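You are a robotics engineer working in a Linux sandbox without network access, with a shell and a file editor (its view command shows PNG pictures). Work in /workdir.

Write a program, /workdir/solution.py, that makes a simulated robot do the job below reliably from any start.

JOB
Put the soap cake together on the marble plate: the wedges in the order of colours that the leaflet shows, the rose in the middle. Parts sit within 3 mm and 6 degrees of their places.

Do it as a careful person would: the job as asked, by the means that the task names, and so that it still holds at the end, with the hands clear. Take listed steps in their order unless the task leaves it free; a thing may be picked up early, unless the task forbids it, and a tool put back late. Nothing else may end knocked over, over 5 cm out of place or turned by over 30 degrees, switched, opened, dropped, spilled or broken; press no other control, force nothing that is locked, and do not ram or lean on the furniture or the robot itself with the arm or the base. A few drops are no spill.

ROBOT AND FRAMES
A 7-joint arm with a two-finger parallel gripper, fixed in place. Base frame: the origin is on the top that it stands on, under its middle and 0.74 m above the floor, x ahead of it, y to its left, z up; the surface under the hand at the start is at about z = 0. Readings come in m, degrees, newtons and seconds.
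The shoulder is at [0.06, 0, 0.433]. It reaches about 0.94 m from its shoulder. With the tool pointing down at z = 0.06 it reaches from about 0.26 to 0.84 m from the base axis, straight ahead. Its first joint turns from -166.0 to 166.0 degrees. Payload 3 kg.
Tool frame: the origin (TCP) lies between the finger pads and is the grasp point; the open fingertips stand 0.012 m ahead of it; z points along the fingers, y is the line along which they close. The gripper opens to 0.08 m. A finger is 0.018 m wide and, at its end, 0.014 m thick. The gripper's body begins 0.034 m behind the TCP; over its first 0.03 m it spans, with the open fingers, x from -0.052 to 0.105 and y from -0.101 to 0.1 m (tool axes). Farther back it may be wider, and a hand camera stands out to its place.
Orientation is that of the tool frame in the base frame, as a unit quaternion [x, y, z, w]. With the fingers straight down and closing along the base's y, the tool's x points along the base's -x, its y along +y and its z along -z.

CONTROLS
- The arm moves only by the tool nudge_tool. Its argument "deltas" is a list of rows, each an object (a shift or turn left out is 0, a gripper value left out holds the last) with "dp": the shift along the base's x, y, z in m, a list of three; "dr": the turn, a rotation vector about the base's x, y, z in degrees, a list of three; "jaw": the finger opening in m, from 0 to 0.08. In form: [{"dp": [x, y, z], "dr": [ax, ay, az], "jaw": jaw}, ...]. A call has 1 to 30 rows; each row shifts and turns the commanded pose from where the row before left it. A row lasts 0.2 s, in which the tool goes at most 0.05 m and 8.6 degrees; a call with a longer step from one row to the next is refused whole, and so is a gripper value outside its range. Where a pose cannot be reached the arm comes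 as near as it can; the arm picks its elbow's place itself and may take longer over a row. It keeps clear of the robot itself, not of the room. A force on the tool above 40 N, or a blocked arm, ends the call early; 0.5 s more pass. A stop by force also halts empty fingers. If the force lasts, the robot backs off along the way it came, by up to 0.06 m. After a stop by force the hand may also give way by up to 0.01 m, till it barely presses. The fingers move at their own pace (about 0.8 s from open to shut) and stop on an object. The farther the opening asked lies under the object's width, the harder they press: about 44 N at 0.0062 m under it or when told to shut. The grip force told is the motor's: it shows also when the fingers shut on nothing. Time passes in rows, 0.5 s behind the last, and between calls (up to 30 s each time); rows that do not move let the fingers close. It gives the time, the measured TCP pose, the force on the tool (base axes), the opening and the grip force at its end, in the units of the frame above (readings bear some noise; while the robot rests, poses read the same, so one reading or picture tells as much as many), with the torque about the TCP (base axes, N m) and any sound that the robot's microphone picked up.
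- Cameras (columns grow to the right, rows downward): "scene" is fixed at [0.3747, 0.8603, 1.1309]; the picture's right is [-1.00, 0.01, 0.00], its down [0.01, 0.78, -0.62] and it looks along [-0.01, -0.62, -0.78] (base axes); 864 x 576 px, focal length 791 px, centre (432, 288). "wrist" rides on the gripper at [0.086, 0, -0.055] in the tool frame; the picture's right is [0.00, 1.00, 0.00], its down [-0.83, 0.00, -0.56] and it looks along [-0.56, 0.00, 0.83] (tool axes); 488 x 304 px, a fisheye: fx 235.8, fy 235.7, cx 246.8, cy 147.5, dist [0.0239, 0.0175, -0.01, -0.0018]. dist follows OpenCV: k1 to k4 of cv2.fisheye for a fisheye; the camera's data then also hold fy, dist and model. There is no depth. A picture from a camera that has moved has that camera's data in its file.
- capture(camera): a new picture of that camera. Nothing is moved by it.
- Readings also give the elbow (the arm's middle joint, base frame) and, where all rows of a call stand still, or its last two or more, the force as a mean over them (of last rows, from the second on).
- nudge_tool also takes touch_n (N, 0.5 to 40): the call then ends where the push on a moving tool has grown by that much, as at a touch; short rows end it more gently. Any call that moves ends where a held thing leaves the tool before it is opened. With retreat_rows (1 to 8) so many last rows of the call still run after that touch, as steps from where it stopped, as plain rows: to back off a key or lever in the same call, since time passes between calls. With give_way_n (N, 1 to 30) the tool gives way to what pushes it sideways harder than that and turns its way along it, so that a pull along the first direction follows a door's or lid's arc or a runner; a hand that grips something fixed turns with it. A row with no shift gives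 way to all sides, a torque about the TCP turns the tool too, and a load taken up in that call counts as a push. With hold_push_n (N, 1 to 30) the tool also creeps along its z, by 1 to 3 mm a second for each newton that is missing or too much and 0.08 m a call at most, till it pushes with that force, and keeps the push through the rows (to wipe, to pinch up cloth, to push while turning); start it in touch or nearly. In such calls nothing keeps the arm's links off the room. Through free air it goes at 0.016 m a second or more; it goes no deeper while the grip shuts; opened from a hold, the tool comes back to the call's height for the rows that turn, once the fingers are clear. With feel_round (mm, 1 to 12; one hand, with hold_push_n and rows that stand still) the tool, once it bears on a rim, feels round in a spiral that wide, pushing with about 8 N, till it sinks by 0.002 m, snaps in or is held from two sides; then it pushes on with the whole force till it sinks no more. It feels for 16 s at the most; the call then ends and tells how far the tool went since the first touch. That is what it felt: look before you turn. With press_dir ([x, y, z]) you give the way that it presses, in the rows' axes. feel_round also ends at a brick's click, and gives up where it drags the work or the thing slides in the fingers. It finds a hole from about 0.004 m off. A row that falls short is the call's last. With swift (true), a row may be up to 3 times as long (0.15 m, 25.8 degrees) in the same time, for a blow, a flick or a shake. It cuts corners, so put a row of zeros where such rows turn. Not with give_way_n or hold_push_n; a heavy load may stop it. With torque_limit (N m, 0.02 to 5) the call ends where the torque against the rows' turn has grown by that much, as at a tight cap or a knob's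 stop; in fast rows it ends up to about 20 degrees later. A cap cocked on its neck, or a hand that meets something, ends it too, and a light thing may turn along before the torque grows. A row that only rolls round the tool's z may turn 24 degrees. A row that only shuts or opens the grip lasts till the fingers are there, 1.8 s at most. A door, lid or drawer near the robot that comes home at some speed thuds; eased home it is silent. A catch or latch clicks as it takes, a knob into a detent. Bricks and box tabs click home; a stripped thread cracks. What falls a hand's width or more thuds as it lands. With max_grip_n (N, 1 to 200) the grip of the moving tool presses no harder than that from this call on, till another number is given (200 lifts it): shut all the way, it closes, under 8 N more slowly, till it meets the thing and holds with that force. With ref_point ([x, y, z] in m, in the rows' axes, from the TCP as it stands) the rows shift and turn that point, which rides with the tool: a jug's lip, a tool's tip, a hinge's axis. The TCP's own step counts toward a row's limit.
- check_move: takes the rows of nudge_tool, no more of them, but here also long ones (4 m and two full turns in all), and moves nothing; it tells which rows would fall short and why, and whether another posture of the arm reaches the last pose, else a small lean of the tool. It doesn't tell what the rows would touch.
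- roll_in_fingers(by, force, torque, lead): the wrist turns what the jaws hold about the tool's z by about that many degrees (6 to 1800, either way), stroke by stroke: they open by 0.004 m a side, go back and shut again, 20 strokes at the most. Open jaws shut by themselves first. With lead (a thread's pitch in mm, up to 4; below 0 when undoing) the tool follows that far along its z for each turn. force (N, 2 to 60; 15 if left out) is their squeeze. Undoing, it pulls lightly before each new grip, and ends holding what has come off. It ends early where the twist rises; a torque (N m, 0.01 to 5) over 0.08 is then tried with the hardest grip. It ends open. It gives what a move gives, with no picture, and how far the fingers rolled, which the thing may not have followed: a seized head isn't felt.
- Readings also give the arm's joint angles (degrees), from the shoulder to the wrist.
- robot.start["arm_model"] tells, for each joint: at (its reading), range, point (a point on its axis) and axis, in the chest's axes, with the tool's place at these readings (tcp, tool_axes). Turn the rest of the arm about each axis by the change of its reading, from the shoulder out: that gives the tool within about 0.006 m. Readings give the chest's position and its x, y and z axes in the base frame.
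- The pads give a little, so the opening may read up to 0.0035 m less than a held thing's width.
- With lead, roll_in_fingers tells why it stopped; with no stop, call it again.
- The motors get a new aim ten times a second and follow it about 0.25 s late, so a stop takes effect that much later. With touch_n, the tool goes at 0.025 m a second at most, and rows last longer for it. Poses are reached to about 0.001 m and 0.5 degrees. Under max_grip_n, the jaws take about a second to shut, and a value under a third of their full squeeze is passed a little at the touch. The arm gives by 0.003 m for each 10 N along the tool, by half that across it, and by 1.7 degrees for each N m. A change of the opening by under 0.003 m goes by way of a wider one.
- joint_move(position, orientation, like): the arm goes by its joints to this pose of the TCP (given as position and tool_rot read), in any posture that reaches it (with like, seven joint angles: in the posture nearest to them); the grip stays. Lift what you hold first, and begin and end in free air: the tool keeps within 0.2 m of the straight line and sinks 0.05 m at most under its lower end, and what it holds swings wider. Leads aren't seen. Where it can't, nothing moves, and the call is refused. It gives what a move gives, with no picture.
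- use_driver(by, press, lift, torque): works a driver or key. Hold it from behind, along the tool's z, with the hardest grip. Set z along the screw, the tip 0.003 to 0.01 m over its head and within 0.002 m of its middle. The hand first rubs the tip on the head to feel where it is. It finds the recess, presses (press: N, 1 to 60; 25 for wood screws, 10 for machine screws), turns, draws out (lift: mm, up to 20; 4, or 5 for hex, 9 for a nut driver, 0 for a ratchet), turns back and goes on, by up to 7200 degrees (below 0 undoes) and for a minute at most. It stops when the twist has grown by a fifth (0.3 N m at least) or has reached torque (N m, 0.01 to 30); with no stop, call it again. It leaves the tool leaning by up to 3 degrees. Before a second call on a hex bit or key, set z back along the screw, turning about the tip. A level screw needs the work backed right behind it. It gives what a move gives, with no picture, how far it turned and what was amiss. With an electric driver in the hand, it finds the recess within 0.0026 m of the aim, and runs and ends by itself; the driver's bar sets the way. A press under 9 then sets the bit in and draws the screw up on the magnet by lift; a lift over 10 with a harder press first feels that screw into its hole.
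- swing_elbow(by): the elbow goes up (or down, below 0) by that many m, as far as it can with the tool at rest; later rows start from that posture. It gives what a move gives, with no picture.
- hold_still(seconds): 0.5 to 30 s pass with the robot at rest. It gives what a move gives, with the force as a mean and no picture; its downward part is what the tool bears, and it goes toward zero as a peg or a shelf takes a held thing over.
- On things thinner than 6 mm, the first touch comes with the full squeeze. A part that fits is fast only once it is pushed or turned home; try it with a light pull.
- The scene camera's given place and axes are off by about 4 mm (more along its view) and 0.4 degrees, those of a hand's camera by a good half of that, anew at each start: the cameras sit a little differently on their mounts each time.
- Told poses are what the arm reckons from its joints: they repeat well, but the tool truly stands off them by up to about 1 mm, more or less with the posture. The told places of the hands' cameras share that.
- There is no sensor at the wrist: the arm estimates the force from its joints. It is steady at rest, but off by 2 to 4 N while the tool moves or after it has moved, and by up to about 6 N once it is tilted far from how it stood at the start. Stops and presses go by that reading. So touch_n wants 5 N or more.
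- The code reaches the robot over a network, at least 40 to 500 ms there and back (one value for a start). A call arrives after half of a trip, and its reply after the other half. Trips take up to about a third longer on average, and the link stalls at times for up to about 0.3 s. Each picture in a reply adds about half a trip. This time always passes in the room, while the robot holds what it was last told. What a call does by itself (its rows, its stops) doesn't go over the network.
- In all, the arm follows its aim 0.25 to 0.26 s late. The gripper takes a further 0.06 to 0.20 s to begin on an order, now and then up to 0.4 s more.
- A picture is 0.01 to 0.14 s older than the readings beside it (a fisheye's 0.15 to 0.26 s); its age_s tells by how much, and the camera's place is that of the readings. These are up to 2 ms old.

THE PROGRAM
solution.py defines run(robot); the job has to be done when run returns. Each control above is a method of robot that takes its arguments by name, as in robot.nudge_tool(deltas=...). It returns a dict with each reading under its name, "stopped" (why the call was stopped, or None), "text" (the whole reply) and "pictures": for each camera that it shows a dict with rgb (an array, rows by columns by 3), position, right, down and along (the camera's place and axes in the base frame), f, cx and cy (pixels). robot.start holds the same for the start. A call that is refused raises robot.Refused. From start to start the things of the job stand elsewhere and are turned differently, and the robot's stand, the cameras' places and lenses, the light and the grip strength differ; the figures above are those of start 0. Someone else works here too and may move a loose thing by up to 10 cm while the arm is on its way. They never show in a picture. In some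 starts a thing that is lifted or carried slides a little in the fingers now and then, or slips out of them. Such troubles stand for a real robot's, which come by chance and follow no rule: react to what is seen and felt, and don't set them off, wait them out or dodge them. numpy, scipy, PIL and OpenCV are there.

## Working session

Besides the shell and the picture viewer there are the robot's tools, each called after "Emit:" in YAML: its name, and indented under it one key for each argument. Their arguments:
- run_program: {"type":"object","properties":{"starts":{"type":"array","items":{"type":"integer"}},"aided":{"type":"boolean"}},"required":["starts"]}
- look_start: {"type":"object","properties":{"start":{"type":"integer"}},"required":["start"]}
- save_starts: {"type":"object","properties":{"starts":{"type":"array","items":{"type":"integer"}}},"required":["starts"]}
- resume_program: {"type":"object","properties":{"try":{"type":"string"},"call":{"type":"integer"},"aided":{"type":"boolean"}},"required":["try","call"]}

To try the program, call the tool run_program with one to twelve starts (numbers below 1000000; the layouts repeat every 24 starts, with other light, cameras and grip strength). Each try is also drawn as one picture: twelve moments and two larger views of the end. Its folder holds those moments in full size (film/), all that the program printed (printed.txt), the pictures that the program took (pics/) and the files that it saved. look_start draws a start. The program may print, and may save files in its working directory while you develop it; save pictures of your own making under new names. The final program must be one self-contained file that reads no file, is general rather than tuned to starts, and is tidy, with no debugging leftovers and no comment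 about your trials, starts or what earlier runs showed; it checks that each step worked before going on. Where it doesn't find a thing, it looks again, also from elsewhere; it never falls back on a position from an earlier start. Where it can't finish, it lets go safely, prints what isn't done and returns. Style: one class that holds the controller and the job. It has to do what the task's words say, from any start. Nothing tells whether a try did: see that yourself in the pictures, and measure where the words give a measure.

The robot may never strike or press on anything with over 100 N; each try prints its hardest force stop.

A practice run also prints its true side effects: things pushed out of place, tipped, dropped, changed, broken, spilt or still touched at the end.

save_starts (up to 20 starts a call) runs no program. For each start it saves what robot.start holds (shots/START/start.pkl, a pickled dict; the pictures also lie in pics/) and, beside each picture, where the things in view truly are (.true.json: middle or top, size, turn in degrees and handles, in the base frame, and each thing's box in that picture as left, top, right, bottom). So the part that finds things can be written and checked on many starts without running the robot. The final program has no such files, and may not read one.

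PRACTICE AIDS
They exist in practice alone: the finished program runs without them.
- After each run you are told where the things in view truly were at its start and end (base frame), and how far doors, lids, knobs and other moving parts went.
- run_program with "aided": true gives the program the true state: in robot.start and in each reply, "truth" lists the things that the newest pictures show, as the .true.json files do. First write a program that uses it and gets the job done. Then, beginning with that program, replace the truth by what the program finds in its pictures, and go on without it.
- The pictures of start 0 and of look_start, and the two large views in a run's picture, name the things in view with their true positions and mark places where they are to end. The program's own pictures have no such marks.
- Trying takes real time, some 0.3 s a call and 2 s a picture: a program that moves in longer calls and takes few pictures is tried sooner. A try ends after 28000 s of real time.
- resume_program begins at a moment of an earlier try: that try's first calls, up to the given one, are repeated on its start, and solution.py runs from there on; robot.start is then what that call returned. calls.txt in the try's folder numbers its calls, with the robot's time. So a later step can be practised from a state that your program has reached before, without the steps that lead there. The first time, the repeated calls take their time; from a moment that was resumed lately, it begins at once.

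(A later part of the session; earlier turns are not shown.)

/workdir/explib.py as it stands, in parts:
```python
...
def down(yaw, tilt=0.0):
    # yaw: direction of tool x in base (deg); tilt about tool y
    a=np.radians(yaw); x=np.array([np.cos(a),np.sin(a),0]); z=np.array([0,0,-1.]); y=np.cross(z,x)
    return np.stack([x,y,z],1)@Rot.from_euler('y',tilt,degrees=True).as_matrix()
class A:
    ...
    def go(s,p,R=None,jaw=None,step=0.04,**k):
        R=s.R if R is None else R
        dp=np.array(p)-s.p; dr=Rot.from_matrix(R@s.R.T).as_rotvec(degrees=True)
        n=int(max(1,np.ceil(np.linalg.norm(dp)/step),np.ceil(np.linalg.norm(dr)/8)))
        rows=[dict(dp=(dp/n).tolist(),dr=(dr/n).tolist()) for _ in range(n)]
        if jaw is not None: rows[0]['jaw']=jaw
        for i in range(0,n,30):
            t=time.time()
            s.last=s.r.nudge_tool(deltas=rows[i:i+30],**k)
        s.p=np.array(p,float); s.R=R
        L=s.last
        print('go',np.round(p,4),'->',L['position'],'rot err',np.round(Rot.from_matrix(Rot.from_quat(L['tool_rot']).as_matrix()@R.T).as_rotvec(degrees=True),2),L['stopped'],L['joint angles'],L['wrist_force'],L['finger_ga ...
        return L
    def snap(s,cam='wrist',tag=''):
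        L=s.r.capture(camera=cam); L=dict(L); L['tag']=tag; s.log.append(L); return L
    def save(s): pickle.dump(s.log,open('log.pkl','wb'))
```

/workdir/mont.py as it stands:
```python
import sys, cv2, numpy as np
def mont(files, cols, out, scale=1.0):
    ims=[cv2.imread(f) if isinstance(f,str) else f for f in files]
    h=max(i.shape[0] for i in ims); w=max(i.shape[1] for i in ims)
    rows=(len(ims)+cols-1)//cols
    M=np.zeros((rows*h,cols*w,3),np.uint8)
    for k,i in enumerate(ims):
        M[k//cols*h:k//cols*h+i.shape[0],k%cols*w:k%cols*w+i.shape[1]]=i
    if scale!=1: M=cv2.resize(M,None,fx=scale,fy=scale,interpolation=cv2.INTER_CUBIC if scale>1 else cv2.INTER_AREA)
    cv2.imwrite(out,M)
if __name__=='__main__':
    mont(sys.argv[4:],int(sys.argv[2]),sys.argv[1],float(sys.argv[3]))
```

View /workdir/v/a.png

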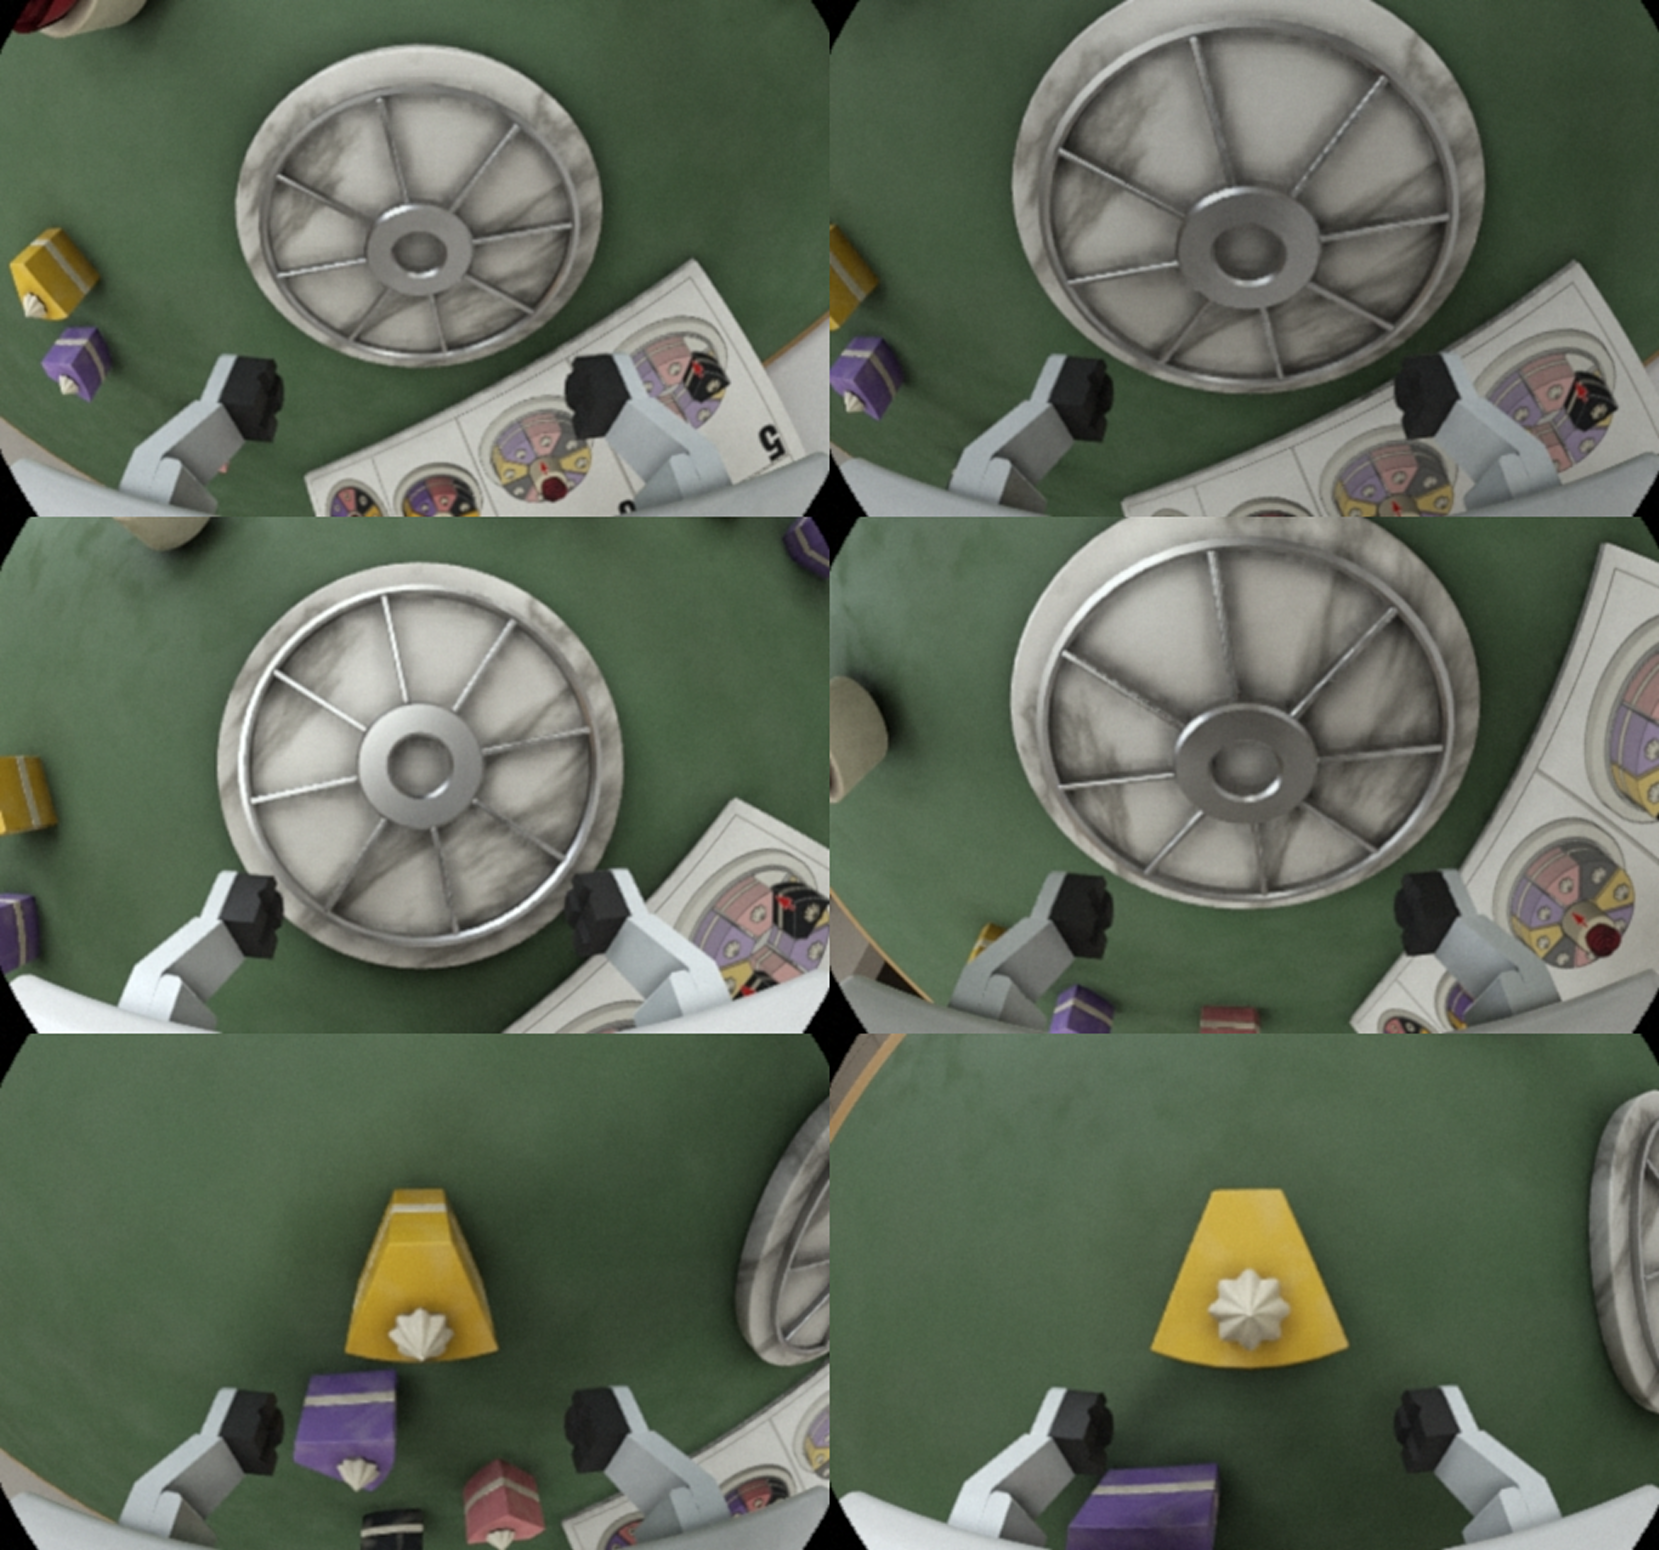

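View /workdir/v/b.png

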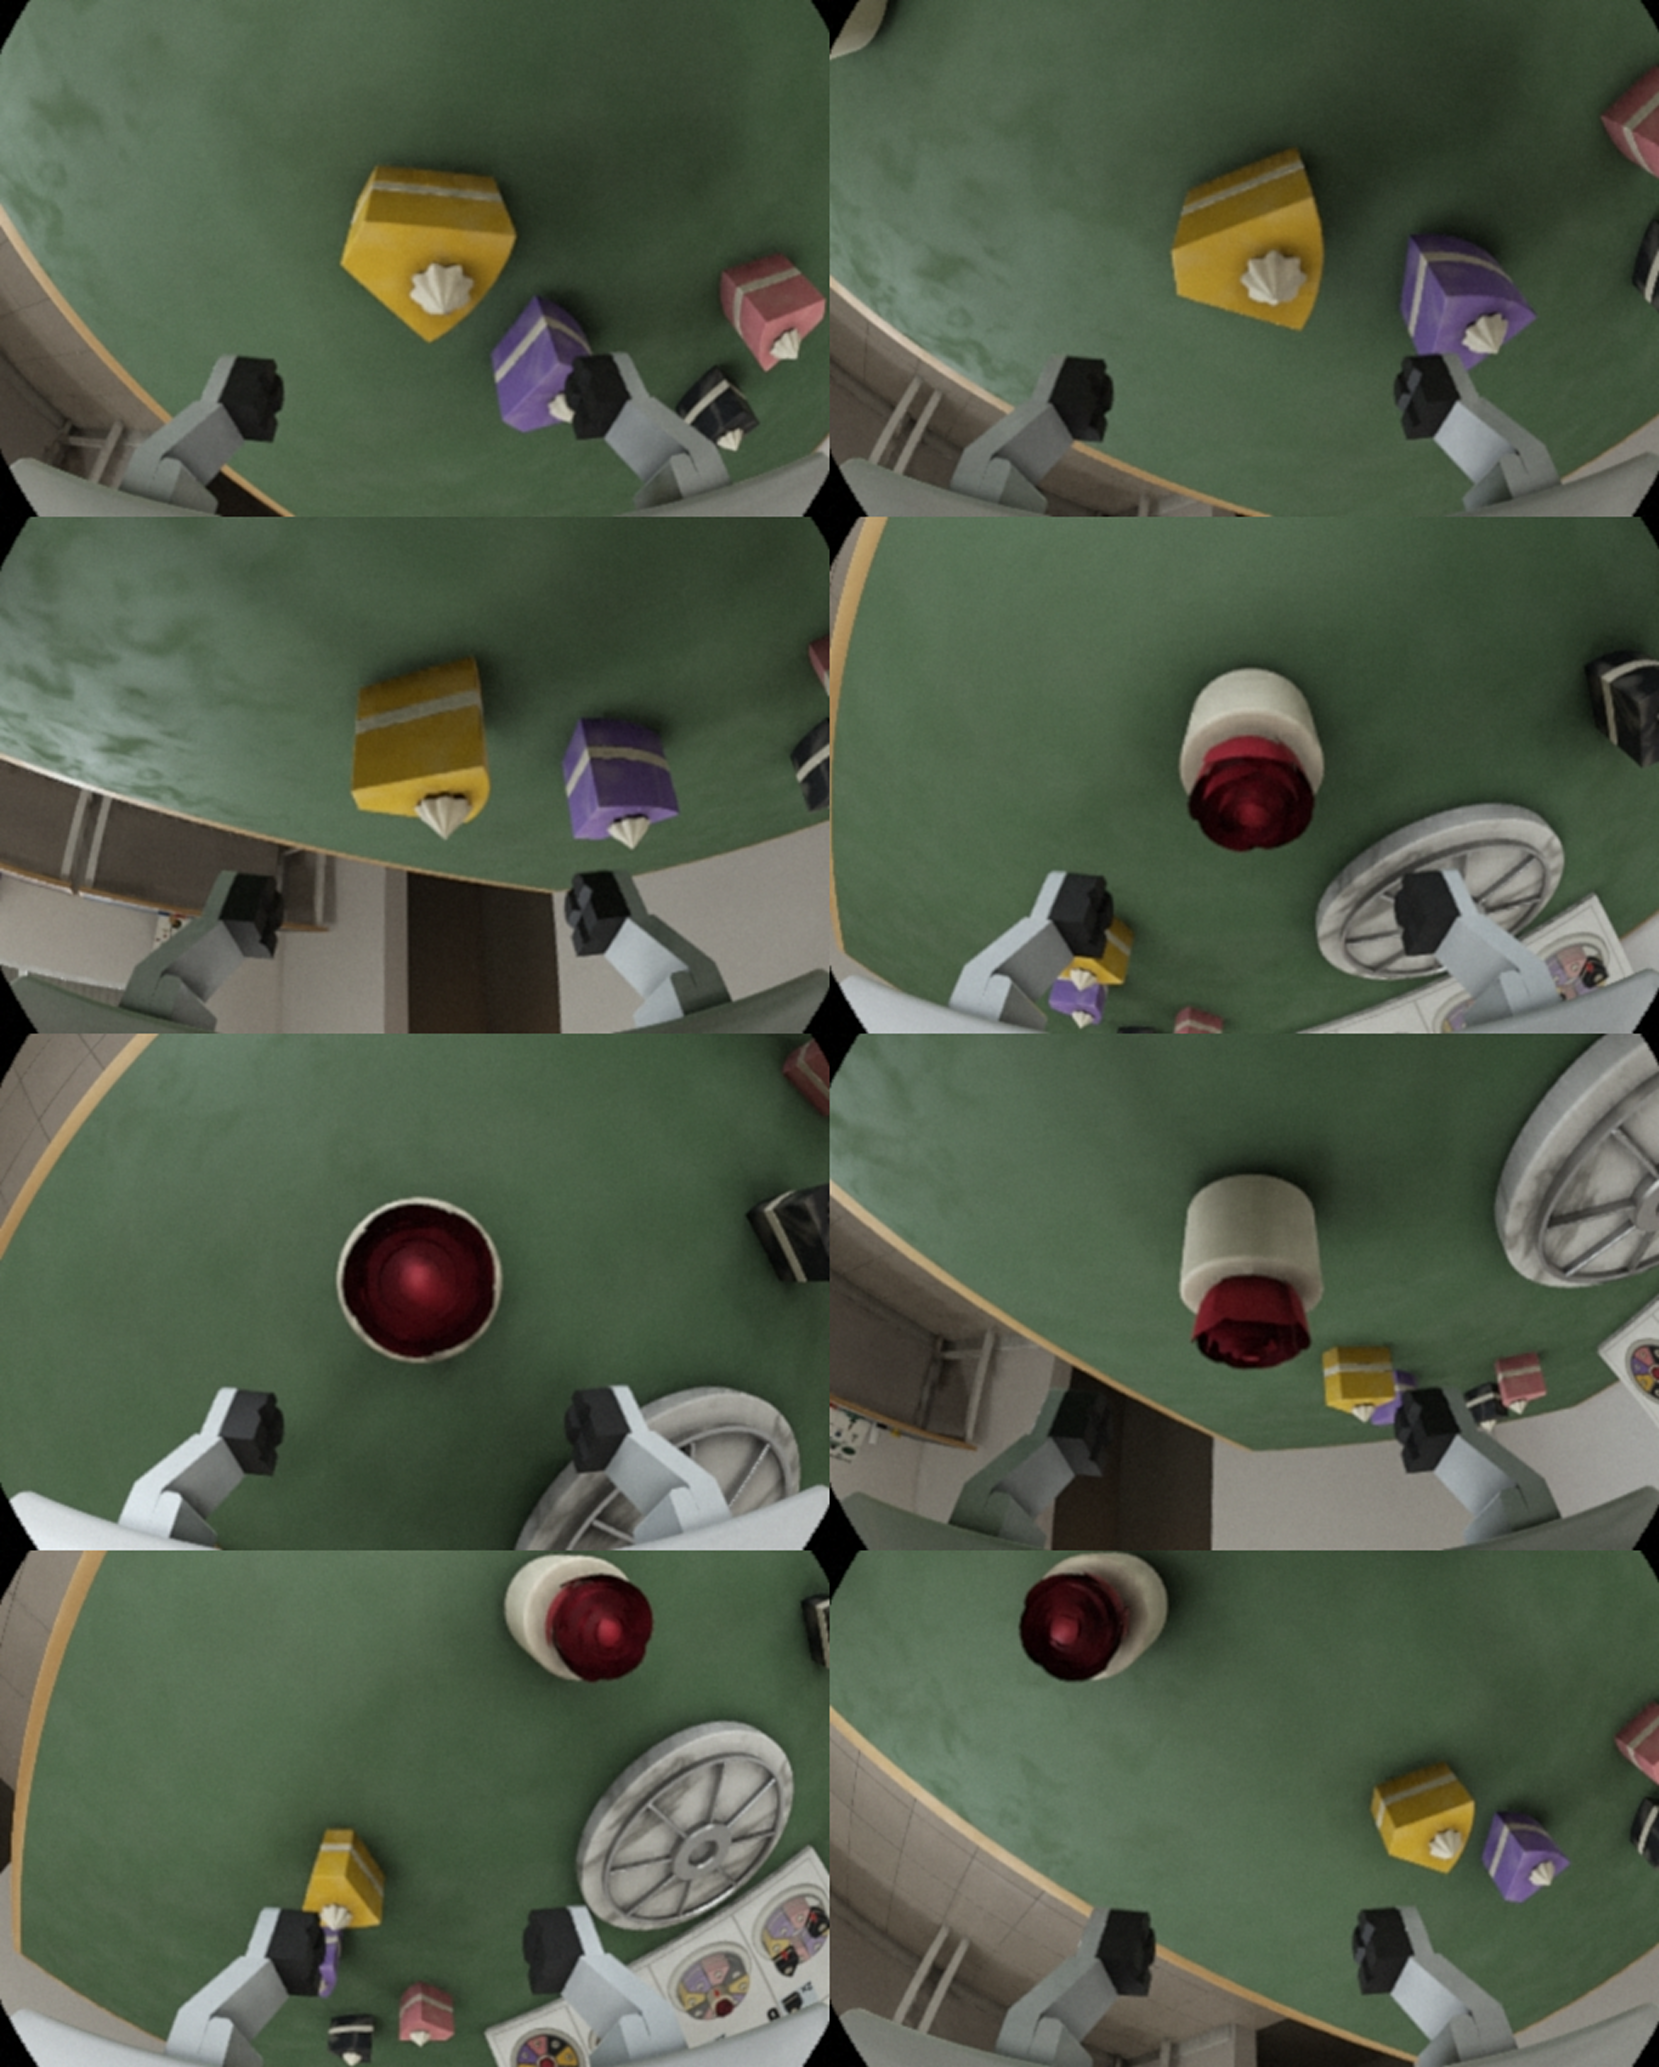

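```bash
cd /workdir; cat > vis0.py <<'E'
import numpy as np, cv2, pickle
from scipy.spatial.transform import Rotation as Rot
from scipy.optimize import least_squares
from scipy.ndimage import map_coordinates
def proj(c,P,m=None):
    A=np.stack([c['right'],c['down'],c['along']]); q=(P-c['position'])@A.T
    if m is not None: q=(q-m[:3])@Rot.from_rotvec(m[3:6]).as_matrix()
    x,y,z=q[...,0],q[...,1],q[...,2]
    if 'dist' in c:
        r=np.hypot(x,y)+1e-12; t=np.arctan2(r,z); k=c['dist']; d=t*(1+k[0]*t**2+k[1]*t**4+k[2]*t**6+k[3]*t**8)
        return np.stack([c['cx']+c['f']*d*x/r,c['cy']+c['fy']*d*y/r],-1)
    return np.stack([c['cx']+c['f']*x/z,c['cy']+c['f']*y/z],-1)
def onplane(c,u,v,z):
    d=c['along']+c['right']*(u-c['cx'])/c['f']+c['down']*(v-c['cy'])/c['f']
    return c['position']+d*(z-c['position'][2])/d[2]
def search(img,q,n,w):
    s=np.arange(-w,w+.01,.25); pts=q[:,None]+s[None,:,None]*n[:,None]
    g=0
    for ch in range(3):
        f=lambda p: map_coordinates(img[...,ch],[p[...,1],p[...,0]],order=1,mode='nearest')
        g=g+(f(pts+.6*n[:,None])-f(pts-.6*n[:,None]))**2
    g=np.sqrt(g); i=np.argmax(g*np.exp(-.5*(s/w)**2),1); i=np.clip(i,1,len(s)-2); k=np.arange(len(q))
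    wgt=np.clip(g-.6*g[k,i][:,None],0,None)*(np.abs(s[None]-s[i][:,None])<1.6)
    return (wgt*s).sum(1)/(wgt.sum(1)+1e-9),g[k,i]
E
cat > g1.py <<'E'
from vis0 import *
from mont import mont
log=pickle.load(open('runs/003_start10/log.pkl','rb'))
W=[l['pictures']['wrist'] for l in log if l['tag']=='w']; PL=[l['pictures']['wrist'] for l in log if l['tag']=='plate']; RS=[l['pictures']['wrist'] for l in log if l['tag']=='r']
names=['x','y','yaw','L','a','b','sag','H','s0','s1','px','py','h0','R','z0']
p0=np.array([.522,-.301,np.radians(1),.048,.009,.027,.005,.042,.014,.02,.506,-.04,.016,.096,0]+[0]*6)
def wedge(p,c):
    x,y,yaw,L,a,b,sag,H,s0,s1=p[:10]; z0=0
    t=np.linspace(-1,1,7); poly=np.vstack([[-L/2,a],[-L/2,-a],np.stack([L/2-sag*t**2,b*t],1)])
    Rm=np.array([[np.cos(yaw),-np.sin(yaw)],[np.sin(yaw),np.cos(yaw)]]); poly=poly@Rm.T+[x,y]
    return poly,H,s0,s1
def segs(p,c,pv):
    poly,H,s0,s1=wedge(p,c); pp=wedge(pv,c)[0]; n=len(poly); out=[]
    e=np.roll(pp,-1,0)-pp; nr=np.stack([e[:,1],-e[:,0]],1); nr/=np.linalg.norm(nr,axis=1)[:,None]; d=((c['position'][:2]-pp)*nr).sum(1); vis=d>0
    for i in range(n):
        A,B=poly[i],poly[(i+1)%n]; k=max(2,int(np.linalg.norm(e[i])/.003))
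        for z in ([H] if not vis[i] else [0]+([s0,s1] if d[i]>.04 else [])):
            for t in (np.arange(k)+.5)/k: out.append([np.r_[A+(B-A)*t,z],np.r_[B-A,0]])
        if vis[i]!=vis[i-1]:
            for t in np.linspace(.1,.9,8): out.append([np.r_[A,H*t],[0,0,1]])
    return np.array(out)
def psegs(p,c,pv):
    out=[]
    for t in np.linspace(0,2*np.pi,120,endpoint=False):
        n=np.array([np.cos(t),np.sin(t)]); vis=(c['position'][:2]-pv[10:12]-n*.096)@n>0
        out.append([np.r_[p[10:12]+n*p[13],0 if vis else p[12]],[-n[1],n[0],0]])
    return np.array(out)
p=p0.copy()
for w in [6,5,3,2,2,1.5]:
    obs=[]
    for c,f in [(c,segs) for c in W]+[(c,psegs) for c in PL]:
        S=f(p,c,p); q=proj(c,S[:,0],p[15:]); t=proj(c,S[:,0]+S[:,1]/np.linalg.norm(S[:,1],axis=1)[:,None]*1e-4,p[15:])-q; t/=np.linalg.norm(t,axis=1)[:,None]; n=np.stack([t[:,1],-t[:,0]],1)
        o,g=search(c['rgb'].astype(float),q,n,w); ok=(g>10)&(q[:,1]>3)&(q[:,1]<205)
        obs.append((c,f,q+o[:,None]*n,n,ok))
    pv=p.copy()
    def res(p): return np.concatenate([(((proj(c,f(p,c,pv)[:,0],p[15:])-q)*n).sum(1))[ok] for c,f,q,n,ok in obs]+[[(p[13]-.096)*1e4,p[14]*1e3]])
    r=least_squares(res,p,loss='cauchy',f_scale=.4,x_scale=.001); p=r.x
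    print(np.median(np.abs(r.fun)))
print(dict(zip(names,np.round(p,4))),np.round(p[15:],4),np.degrees(p[2]))
np.save('m10.npy',p)
out=[]
for c in PL[1:]:
  for z in [0.024]:
    u,v=np.meshgrid(np.arange(-.1,.1,.0004),np.arange(-.1,.1,.0004)); a=np.radians(34)
    P=np.stack([p[10]+u*np.cos(a)+v*np.sin(a),p[11]+u*np.sin(a)-v*np.cos(a),0*u+z],-1); q=proj(c,P,p[15:]).astype(np.float32)
    im=cv2.remap(c['rgb'][...,::-1].copy(),q[...,0],q[...,1],cv2.INTER_CUBIC); out.append(im)
mont(out,3,'v/a.png')
for i,(pts) in {0:[(551,207),(741,206),(796,369),(568,371)],8:[(554,131),(713,99),(829,192),(661,233)],2:[(212,78),(245,178)],7:[(1273-864,110),(1435-864,65),(1522-864,78),(1483-864,148)]}.items():
    c=pickle.load(open(f'shots/{i}/start.pkl','rb'))['pictures']['scene']
    print(i,[np.round(onplane(c,u,v,.1)[:2],3).tolist() for u,v in pts])
E
python3 g1.py
```

```text
0.31787211423618483
0.2819329612915439
0.2722412158794332
0.26700096801371387
0.26854021602616046
0.26343064270743133
{'x': np.float64(0.5236), 'y': np.float64(-0.2999), 'yaw': np.float64(0.01), 'L': np.float64(0.0499), 'a': np.float64(0.0095), 'b': np.float64(0.0282), 'sag': np.float64(0.0052), 'H': np.float64(0.0465), 's0': np.float64(0.0171), 's1': np.float64(0.0236), 'px': np.float64(0.5059), 'py': np.float64(-0.0401), 'h0': np.float64(0.0169), 'R': np.float64(0.0988), 'z0': np.float64(-0.0)} [ 0.0008  0.0041 -0.0067  0.0144 -0.0037  0.0053] 0.5703788736509346
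0 [[0.148, -0.141], [-0.197, -0.14], [-0.193, 0.209], [0.158, 0.208]]
8 [[0.149, -0.127], [-0.222, -0.118], [-0.178, 0.224], [0.153, 0.21]]
2 [[-0.199, -0.126], [0.144, -0.119]]
7 [[0.123, -0.147], [-0.193, 0.052], [-0.186, 0.216], [0.137, 0.208]]
```

View /workdir/v/a.png

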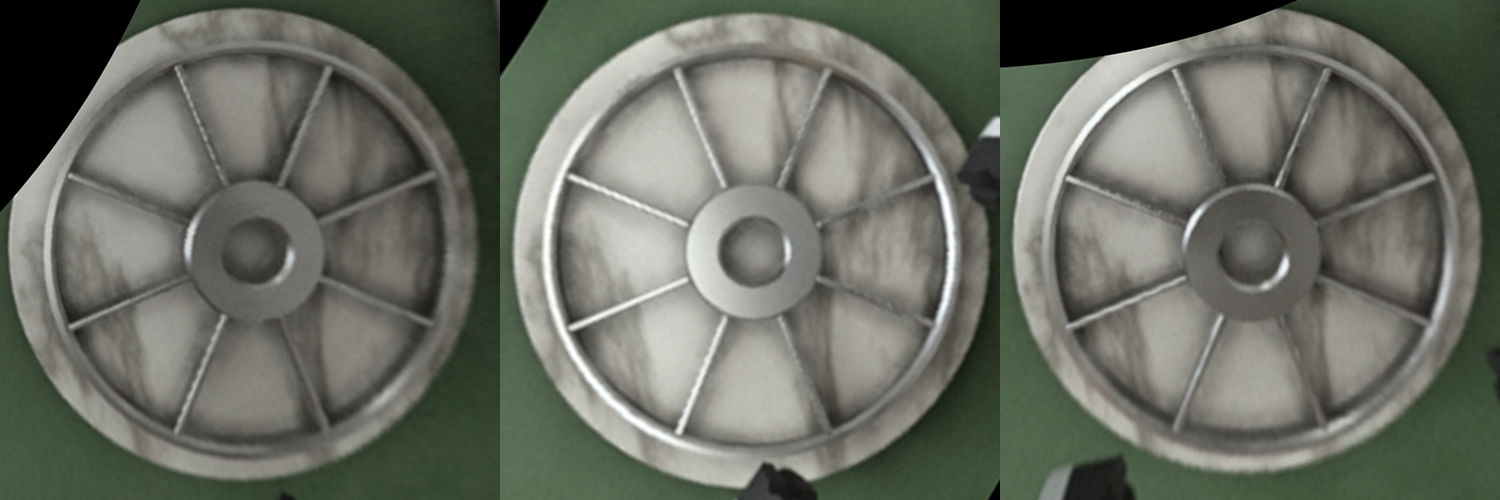

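```bash
cd /workdir; python3 - <<'E'
s=open('explib.py').read()
s=s.replace("        if jaw is not None: rows[0]['jaw']=jaw\n","        if jaw is not None: rows[0]['jaw']=jaw\n        rows+=[dict(dp=[0,0,0])]*3\n")
s=s.replace("list(L.get('pictures',{})),","").replace("L['tag']=tag;","L['tag']=tag; L['pose']=s.last;")
open('explib.py','w').write(s)
E
cat explib.py > solution.py; cat >> solution.py <<'E'
def run(robot):
    a=A(robot)
    def view(c,yaw,tilt,d,tag):
        R=down(yaw,tilt); al=R@np.array([-0.563,0,0.8264]); cam=np.array(c)-al*d
        a.go(cam-R@np.array([0.086,0,-0.055]),R); a.snap(tag=tag)
    def tr(n,L):
        print([(t['name'],t['centre'],t['yaw'],t['tilt']) for t in L['truth'] if n in t['name']])
    c=[0.506,-0.04,0.02]
    view(c,180,0,0.3,'plate');view(c,180,0,0.15,'plate'); view(c,180,34,0.17,'plate'); view(c,130,10,0.16,'plate'); view(c,235,10,0.16,'plate')
    a.go([0.5,-0.2,0.15],down(180))
    c=[0.522,-0.301,0.03]
    view(c,180,0,0.25,'w');view(c,180,0,0.14,'w'); view(c,180,34,0.12,'w'); view(c,120,0,0.14,'w'); view(c,60,0,0.14,'w'); view(c,180,0,0.14,'w'); view(c,240,0,0.14,'w');view(c,180,-15,0.14,'w')
    R=down(91)
    a.go([0.522,-0.301,0.1],R,jaw=0.066); a.go([0.522,-0.301,0.036],R); a.snap(tag='pre')
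    a.go([0.522,-0.301,0.036],R,jaw=0.0,max_grip_n=15); a.go(a.p); a.snap(tag='held0')
    a.go([0.522,-0.301,0.13],R); tr('yellow',a.snap(tag='held1'))
    ang=34-45; u=np.array([np.cos(np.radians(ang)),np.sin(np.radians(ang)),0]); t=np.array([0.506,-0.04,0])+u*0.052; R=down(ang+90)
    a.go(t+[0,0,0.13],R); tr('yellow',a.snap(tag='held2'))
    a.go(t+[0,0,0.07],R); tr('yellow',a.snap(tag='held3'))
    L=a.go(t+[0,0,0.046],R,touch_n=6); print(L['text']); tr('yellow',a.snap(tag='held4'))
    a.p=np.array(L['position'])
    a.go(a.p,jaw=0.06);a.go(a.p+[0,0,.08]); tr('yellow',a.snap(tag='placed'))
    c=[0.506,-0.04,0.02]
    view(c,180,34,0.17,'plate2');view(c,130,0,0.17,'plate2')
    a.go([0.42,-0.25,0.15],down(180),jaw=0.08)
    c=[0.355,-0.183,0.04]
    view(c,180,0,0.15,'r'); view(c,180,34,0.13,'r'); view(c,120,0,0.15,'r');view(c,180,-12,0.15,'r')
    R=down(180); a.go([0.355,-0.183,0.12],R,jaw=0.065); a.go([0.355,-0.183,0.062],R); a.snap(tag='rpre')
    a.go(a.p,jaw=0.0); a.go(a.p); a.go([0.355,-0.183,0.16],R); tr('rose',a.snap(tag='rheld'))
    a.go([0.506,-0.04,0.16],R); a.go([0.506,-0.04,0.1],R); tr('rose',a.snap(tag='rheld'))
    L=a.go([0.506,-0.04,0.07],R,touch_n=6); tr('rose',a.snap(tag='rheld')); a.p=np.array(L['position'])
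    a.go(a.p,jaw=0.07);a.go(a.p+[0,0,.08]); tr('rose',a.snap(tag='placed')); a.snap('scene')
    a.save()
E
```

```text
(no output)
```

Emit:
run_program:
  starts: [10]
  aided: true

```text
start 10: the program ran to its end; ended at 102 s after 73 calls; force stops 0; side effects: none; picture: runs/004_start10/film.png
truly, at the start (base frame, m): marble plate middle [0.506, -0.04, 0.012], turned 34.0 degrees; pink soap wedge middle [0.719, -0.239, 0.029], turned -113.0 degrees; purple soap wedge middle [0.34, 0.253, 0.029], turned 107.0 degrees; yellow soap wedge middle [0.522, -0.301, 0.029], turned 1.0 degrees; black soap wedge middle [0.33, 0.025, 0.029], turned -164.0 degrees; pink soap wedge middle [0.217, 0.087, 0.029], turned -142.0 degrees; purple soap wedge middle [0.616, -0.338, 0.029], turned 75.0 degrees; yellow soap wedge middle [0.314, 0.158, 0.029], turned 160.0 degrees; black soap wedge middle [0.793, -0.319, 0.029], turned -163.0 degrees; soap rose middle [0.355, -0.183, 0.036], turned -178.0 degrees; soap cake leaflet middle [0.739, 0.052, 0.133], turned -47.0 degrees
truly, at the end (base frame, m): marble plate middle [0.506, -0.04, 0.012], turned 34.0 degrees; pink soap wedge middle [0.719, -0.239, 0.029], turned -113.0 degrees; purple soap wedge middle [0.34, 0.253, 0.029], turned 107.0 degrees; yellow soap wedge middle [0.439, -0.29, 0.029], turned 0.0 degrees; black soap wedge middle [0.33, 0.025, 0.029], turned -164.0 degrees; pink soap wedge middle [0.217, 0.087, 0.029], turned -142.0 degrees; purple soap wedge middle [0.616, -0.338, 0.029], turned 75.0 degrees; yellow soap wedge middle [0.314, 0.158, 0.029], turned 160.0 degrees; black soap wedge middle [0.793, -0.319, 0.029], turned -163.0 degrees; soap rose middle [0.506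, -0.04, 0.052], turned -178.0 degrees; soap cake leaflet middle [0.739, 0.052, 0.133], turned -47.0 degrees
59, -0.1843, 0.0768] rot err [ 0.03 -0.03  0.11] None [5.5, 37.7, -25.8, 132.9, 6.2, 45.1, -25.6] [-1.4, 0.1, -0.5] 0.08 0.0 76.3
go [ 0.3558 -0.1843  0.109 ] -> [0.3567, -0.1855, 0.1096] rot err [-0.24  0.27 -0.  ] None [-11.6, 21.7, -8.2, 156.5, 52.9, 3.5, -12.1] [-0.1, -0.6, -1.4] 0.08 0.1 79.4
go [ 0.3422 -0.183   0.1078] -> [0.3434, -0.1832, 0.1085] rot err [-0.22 -0.06 -0.14] None [-71.0, 29.2, 38.3, 164.9, 29.8, -21.2, -66.8] [-1.6, -0.8, -0.4] 0.08 0.1 82.3
go [ 0.355 -0.183  0.12 ] -> [0.3562, -0.1832, 0.1206] rot err [ 0.    0.11 -0.11] None [-16.0, 18.1, -6.4, 159.6, 38.6, 3.1, -60.5] [-0.8, -0.2, -0.1] 0.0651 0.0 84.2
go [ 0.355 -0.183  0.062] -> [0.356, -0.1835, 0.0625] rot err [ 0.    0.11 -0.11] None [-32.3, 31.9, 9.5, 154.0, 42.7, -7.4, -66.7] [1.0, -0.4, 1.0] 0.0651 0.0 85.8
go [ 0.355 -0.183  0.062] -> [0.3559, -0.1834, 0.0623] rot err [ 0.    0.11 -0.11] None [-32.4, 32.0, 9.5, 154.0, 42.7, -7.5, -66.6] [-0.2, -1.2, 1.2] 0.0397 13.4 89.3
go [ 0.355 -0.183  0.062] -> [0.3559, -0.1834, 0.0623] rot err [ 0.    0.11 -0.11] None [-32.4, 31.9, 9.5, 154.0, 42.7, -7.5, -66.6] [0.1, -0.9, 1.0] 0.0397 12.7 90.7
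go [ 0.355 -0.183  0.16 ] -> [0.3561, -0.1834, 0.1604] rot err [ 0.    0.11 -0.11] None [0.1, 8.9, -25.7, 163.3, 23.5, 9.6, -48.4] [-0.8, -1.1, -1.1] 0.0397 13.1 92.4
[('soap rose', [0.355, -0.183, 0.134], -178.0, 0)]
go [ 0.506 -0.04   0.16 ] -> [0.507, -0.0409, 0.1607] rot err [ 0.    0.11 -0.11] None [20.8, 18.7, -22.0, 145.4, 22.3, 18.5, -21.3] [-0.3, -1.8, -1.6] 0.0397 12.6 94.9
go [ 0.506 -0.04   0.1  ] -> [0.5071, -0.0403, 0.1004] rot err [ 0.    0.11 -0.11] None [12.7, 29.0, -12.0, 141.8, 30.8, 11.4, -28.0] [0.1, -0.9, -1.6] 0.0397 12.7 96.6
[('soap rose', [0.506, -0.039, 0.074], -178.0, 0)]
go [ 0.506 -0.04   0.07 ] -> [0.5074, -0.0403, 0.0841] rot err [ 0.    0.11 -0.11] stopped in row 1: the force on the tool changed by as much as was asked; the commanded pose now lies on the row's line, as far along as the tool got [10.4, 31.8, -9.6, 140.5, 32.0, 9.5, -29.2] [-0.8, -1.0, -1.4] 0.0397 12.6 98.4
[('soap rose', [0.506, -0.04, 0.058], -178.0, 1)]
go [ 0.5074 -0.0403  0.0841] -> [0.5074, -0.0404, 0.084] rot err [ 0.    0.11 -0.11] None [10.4, 31.8, -9.6, 140.5, 32.0, 9.5, -29.2] [-1.7, -2.3, -0.1] 0.0698 0.1 100.2
go [ 0.5074 -0.0403  0.1641] -> [0.5066, -0.0412, 0.1641] rot err [ 0.    0.11 -0.11] None [20.8, 18.0, -22.3, 145.7, 21.2, 18.9, -20.5] [-0.3, -1.0, -0.1] 0.0698 0.0 101.8
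[('soap rose', [0.506, -0.04, 0.052], -178.0, 0)]
```

```bash
cd /workdir; cut -c1-260 runs/004_start10/printed.txt | sed -n 12,46p; python3 - <<'E'
import pickle
from mont import mont
log=pickle.load(open('runs/004_start10/log.pkl','rb'))
for l in log: print(l['tag'],[t['centre'] for t in l['truth'] if 'yellow' in t['name'] and t['centre'][1]<0],end='; ')
mont([l['pictures']['wrist']['rgb'][...,::-1] for l in log if l['tag'] in('pre','rpre','rheld')],3,'v/a.png')
E
```

```text
go [ 0.5292 -0.301   0.0907] -> [0.531, -0.3005, 0.0905] rot err [-0.34  0.    0.  ] None [-27.5, 38.5, -4.2, 121.5, 6.9, 20.2, -37.3] [-0.8, -0.6, -0.5] 0.08 0.2 32.2
go [ 0.5256 -0.2948  0.0907] -> [0.5279, -0.2944, 0.0909] rot err [-0.16  0.04 -0.1 ] None [-40.0, 38.1, 6.5, 122.5, -12.2, 19.9, -83.3] [-0.8, -0.8, -0.4] 0.08 0.2 35.1
go [ 0.5132 -0.301   0.0905] -> [0.5155, -0.3003, 0.0909] rot err [0.   0.07 0.  ] None [-48.0, 38.4, 14.5, 130.4, 15.5, 0.1, -53.0] [-0.6, -0.7, -0.2] 0.08 0.0 38.0
go [ 0.522 -0.301  0.1  ] -> [0.524, -0.3003, 0.1002] rot err [0.08 0.08 0.13] None [-4.9, 40.6, -24.5, 121.0, 37.9, 26.2, 29.9] [-0.9, 0.3, -0.1] 0.066 0.1 41.7
go [ 0.522 -0.301  0.036] -> [0.5238, -0.3002, 0.0367] rot err [0.08 0.08 0.13] None [-9.6, 49.4, -18.7, 115.9, 41.9, 21.5, 26.9] [-0.7, -1.8, 0.0] 0.066 0.1 43.3
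go [ 0.522 -0.301  0.036] -> [0.5239, -0.3002, 0.0367] rot err [0.08 0.08 0.13] None [-9.6, 49.4, -18.7, 115.9, 41.9, 21.5, 26.9] [-0.3, -1.2, 0.8] 0.0 0.0 48.8
go [ 0.522 -0.301  0.036] -> [0.5238, -0.3002, 0.0367] rot err [0.08 0.08 0.13] None [-9.6, 49.4, -18.7, 115.9, 41.9, 21.5, 26.9] [0.0, -1.3, 1.1] 0.0 0.1 50.1
go [ 0.522 -0.301  0.13 ] -> [0.5241, -0.3004, 0.1302] rot err [0.08 0.08 0.13] None [-2.9, 36.6, -27.2, 122.7, 34.9, 28.5, 32.0] [0.7, 0.0, 0.5] 0.0 0.2 52.0
[('yellow soap wedge', [0.439, -0.29, 0.029], 0.0, 0), ('yellow soap wedge', [0.314, 0.158, 0.029], 160.0, 0)]
go [ 0.557  -0.0499  0.13  ] -> [0.5588, -0.0493, 0.13] rot err [-0.15  0.18 -0.03] None [26.1, 31.2, -26.8, 133.0, 36.5, 22.9, 69.5] [1.7, -1.1, -2.0] 0.0 0.0 54.7
[('yellow soap wedge', [0.439, -0.29, 0.029], 0.0, 0), ('yellow soap wedge', [0.314, 0.158, 0.029], 160.0, 0)]
go [ 0.557  -0.0499  0.07  ] -> [0.5589, -0.049, 0.0701] rot err [-0.15  0.18 -0.03] None [19.7, 40.0, -18.9, 128.7, 42.9, 17.6, 64.4] [0.2, -0.1, -0.5] 0.0 0.1 56.5
[('yellow soap wedge', [0.439, -0.29, 0.029], 0.0, 0), ('yellow soap wedge', [0.314, 0.158, 0.029], 160.0, 0)]
go [ 0.557  -0.0499  0.046 ] -> [0.5589, -0.0488, 0.046] rot err [-0.15  0.18 -0.03] None [18.2, 43.8, -16.9, 126.3, 46.1, 16.0, 61.9] [-0.2, -0.6, 1.5] 0.0 0.1 58.8
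clock: 58.8
position: [0.5589, -0.0488, 0.046]
tool_rot: [0.772, 0.636, -0.002, 0.0]
wrist_force: [-0.2, -0.6, 1.5]
mean force: [-0.45, -0.83, 1.05]
moment: [0.06, 0.05, 0.09]
finger_gap: 0.0
grasp_force: 0.1
joint angles: [18.2, 43.8, -16.9, 126.3, 46.1, 16.0, 61.9]
elbow: [0.3289, 0.0642, 0.606]
joints allow a turn about the tool's z of: [70.0, -350.0]
chest position: [0.0002, -0.0001, 0.433]
chest axes: [[1.0, 0.0, 0.0], [0.0, 1.0, 0.0], [0.0, 0.0, 1.0]]
[('yellow soap wedge', [0.439, -0.29, 0.029], 0.0, 0), ('yellow soap wedge', [0.314, 0.158, 0.029], 160.0, 0)]
go [ 0.5589 -0.0488  0.046 ] -> [0.5589, -0.0488, 0.046] rot err [-0.15  0.18 -0.03] None [18.2, 43.8, -16.9, 126.3, 46.1, 16.0, 61.9] [-0.4, -1.1, 0.8] 0.0605 0.0 60.9
go [ 0.5589 -0.0488  0.126 ] -> [0.5588, -0.0494, 0.1257] rot err [-0.15  0.18 -0.03] None [26.5, 32.1, -26.9, 132.6, 37.9, 22.8, 68.5] [-0.8, -1.2, -1.6] 0.0605 0.1 62.6
[('yellow soap wedge', [0.439, -0.29, 0.029], 0.0, 0), ('yellow soap wedge', [0.314, 0.158, 0.029], 160.0, 0)]
go [ 0.5458 -0.04    0.0963] -> [0.546, -0.0404, 0.097] rot err [-0.22 -0.06  0.07] None [7.4, 42.5, -11.6, 109.3, 6.3, 63.0, -8.3] [-0.3, -0.7, 0.9] 0.0605 0.1 66.7
go [ 0.4998 -0.0326  0.1055] -> [0.5008, -0.0334, 0.1052] rot err [-0.1   0.05 -0.05] None [15.1, 27.8, -13.2, 143.3, 32.2, 11.3, 21.7] [-0.5, -1.3, 0.3] 0.0605 0.0 69.6
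go [ 0.42 -0.25  0.15] -> [0.4207, -0.251, 0.1506] rot err [-0.23 -0.11  0.11] None [-21.3, 18.3, -11.0, 147.5, 13.0, 14.7, -44.4] [-0.7, -0.9, -1.6] 0.08 0.0 72.3
go [ 0.3566 -0.183   0.109 ] -> [0.3579, -0.1846, 0.1096] rot err [-0.23 -0.11  0.11] None [-27.0, 20.3, 0.2, 160.3, 19.8, -0.8, -46.7] [-0.6, -1.0, 0.0] 0.08 0.0 74.0
plate [[0.522, -0.301, 0.029]]; plate [[0.522, -0.301, 0.029]]; plate [[0.522, -0.301, 0.029]]; plate [[0.522, -0.301, 0.029]]; plate [[0.522, -0.301, 0.029]]; w [[0.522, -0.301, 0.029]]; w [[0.439, -0.29, 0.029]]; w [[0.439, -0.29, 0.029]]; w [[0.439, -0.29, 0.029]]; w [[0.439, -0.29, 0.029]]; w [[0.439, -0.29, 0.029]]; w [[0.439, -0.29, 0.029]]; w [[0.439, -0.29, 0.029]]; pre [[0.439, -0.29, 0.029]]; held0 [[0.439, -0.29, 0.029]]; held1 [[0.439, -0.29, 0.029]]; held2 [[0.439, -0.29, 0.029]]; held3 [[0.439, -0.29, 0.029]]; held4 [[0.439, -0.29, 0.029]]; placed [[0.439, -0.29, 0.029]]; plate2 [[0.439, -0.29, 0.029]]; plate2 [[0.439, -0.29, 0.029]]; r [[0.439, -0.29, 0.029]]; r [[0.439, -0.29, 0.029]]; r [[0.439, -0.29, 0.029]]; r [[0.439, -0.29, 0.029]]; rpre [[0.439, -0.29, 0.029]]; rheld [[0.439, -0.29, 0.029]]; rheld [[0.439, -0.29, 0.029]]; rheld [[0.439, -0.29, 0.029]]; placed [[0.439, -0.29, 0.029]];  [[0.439, -0.29, 0.029]]; 
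```

View /workdir/v/a.png

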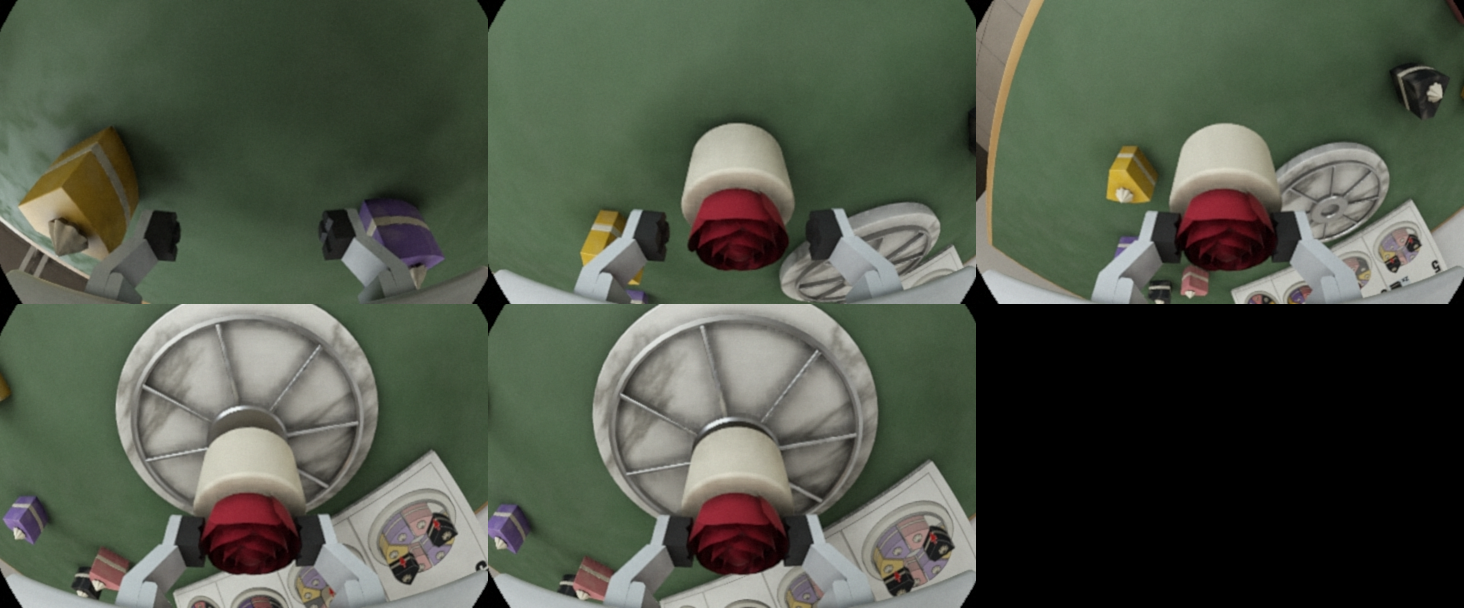

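```bash
cd /workdir; python3 - <<'E'
s=open('g1.py').read()
s=s[:s.index("out=[]\nfor c in PL[1:]")]
s=s.replace('003_start10','004_start10').replace("if l['tag']=='w'];","if l['tag']=='w'][1:];").replace(".522,-.301,np.radians(1)",".439,-.29,np.radians(0)").replace("[[(p[13]-.096)*1e4,p[14]*1e3]]","[[p[14]*1e3]]").replace('.042,.014,.02,','.045,.017,.023,')
s+='''
out=[]
for c,f in [(W[0],segs),(W[2],segs),(W[5],segs),(PL[1],psegs),(RS[0],None),(RS[3],None)]:
    im=cv2.resize(c['rgb'][...,::-1],None,fx=4,fy=4,interpolation=cv2.INTER_CUBIC)
    if f is None:
        t=np.linspace(0,2*np.pi,60); S=np.vstack([np.stack([.355+r*np.cos(t),-.183+r*np.sin(t),0*t+z],1) for r,z in[(.026,.008),(.026,.046),(.021,.07)]])
    else: S=f(p,c,p)[:,0]
    q=(proj(c,S,p[15:])+.5)*4-.5
    for u,v in q: cv2.circle(im,(int(round(u)),int(round(v))),1,(255,255,0),-1)
    u,v=q.mean(0).astype(int) if f is not psegs else q[np.argmin(q[:,0])].astype(int)+[200,0]; im=cv2.copyMakeBorder(im,300,300,300,300,0); out.append(im[v+50:v+550,u+50:u+550])
mont(out,3,'v/a.png')
'''
open('g2.py','w').write(s)
E
python3 g2.py
```

```text
0.1410634420575772
0.14503854971862332
0.14190165212957212
0.1426951004047965
0.14279277760516146
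0.14147102860830776
{'x': np.float64(0.439), 'y': np.float64(-0.2909), 'yaw': np.float64(-0.0068), 'L': np.float64(0.0477), 'a': np.float64(0.0091), 'b': np.float64(0.0269), 'sag': np.float64(0.0051), 'H': np.float64(0.044), 's0': np.float64(0.0149), 's1': np.float64(0.0217), 'px': np.float64(0.5063), 'py': np.float64(-0.0409), 'h0': np.float64(0.0154), 'R': np.float64(0.0957), 'z0': np.float64(0.0)} [-0.0015 -0.0003  0.0002 -0.005   0.0025  0.0035] -0.38740333191408766
```

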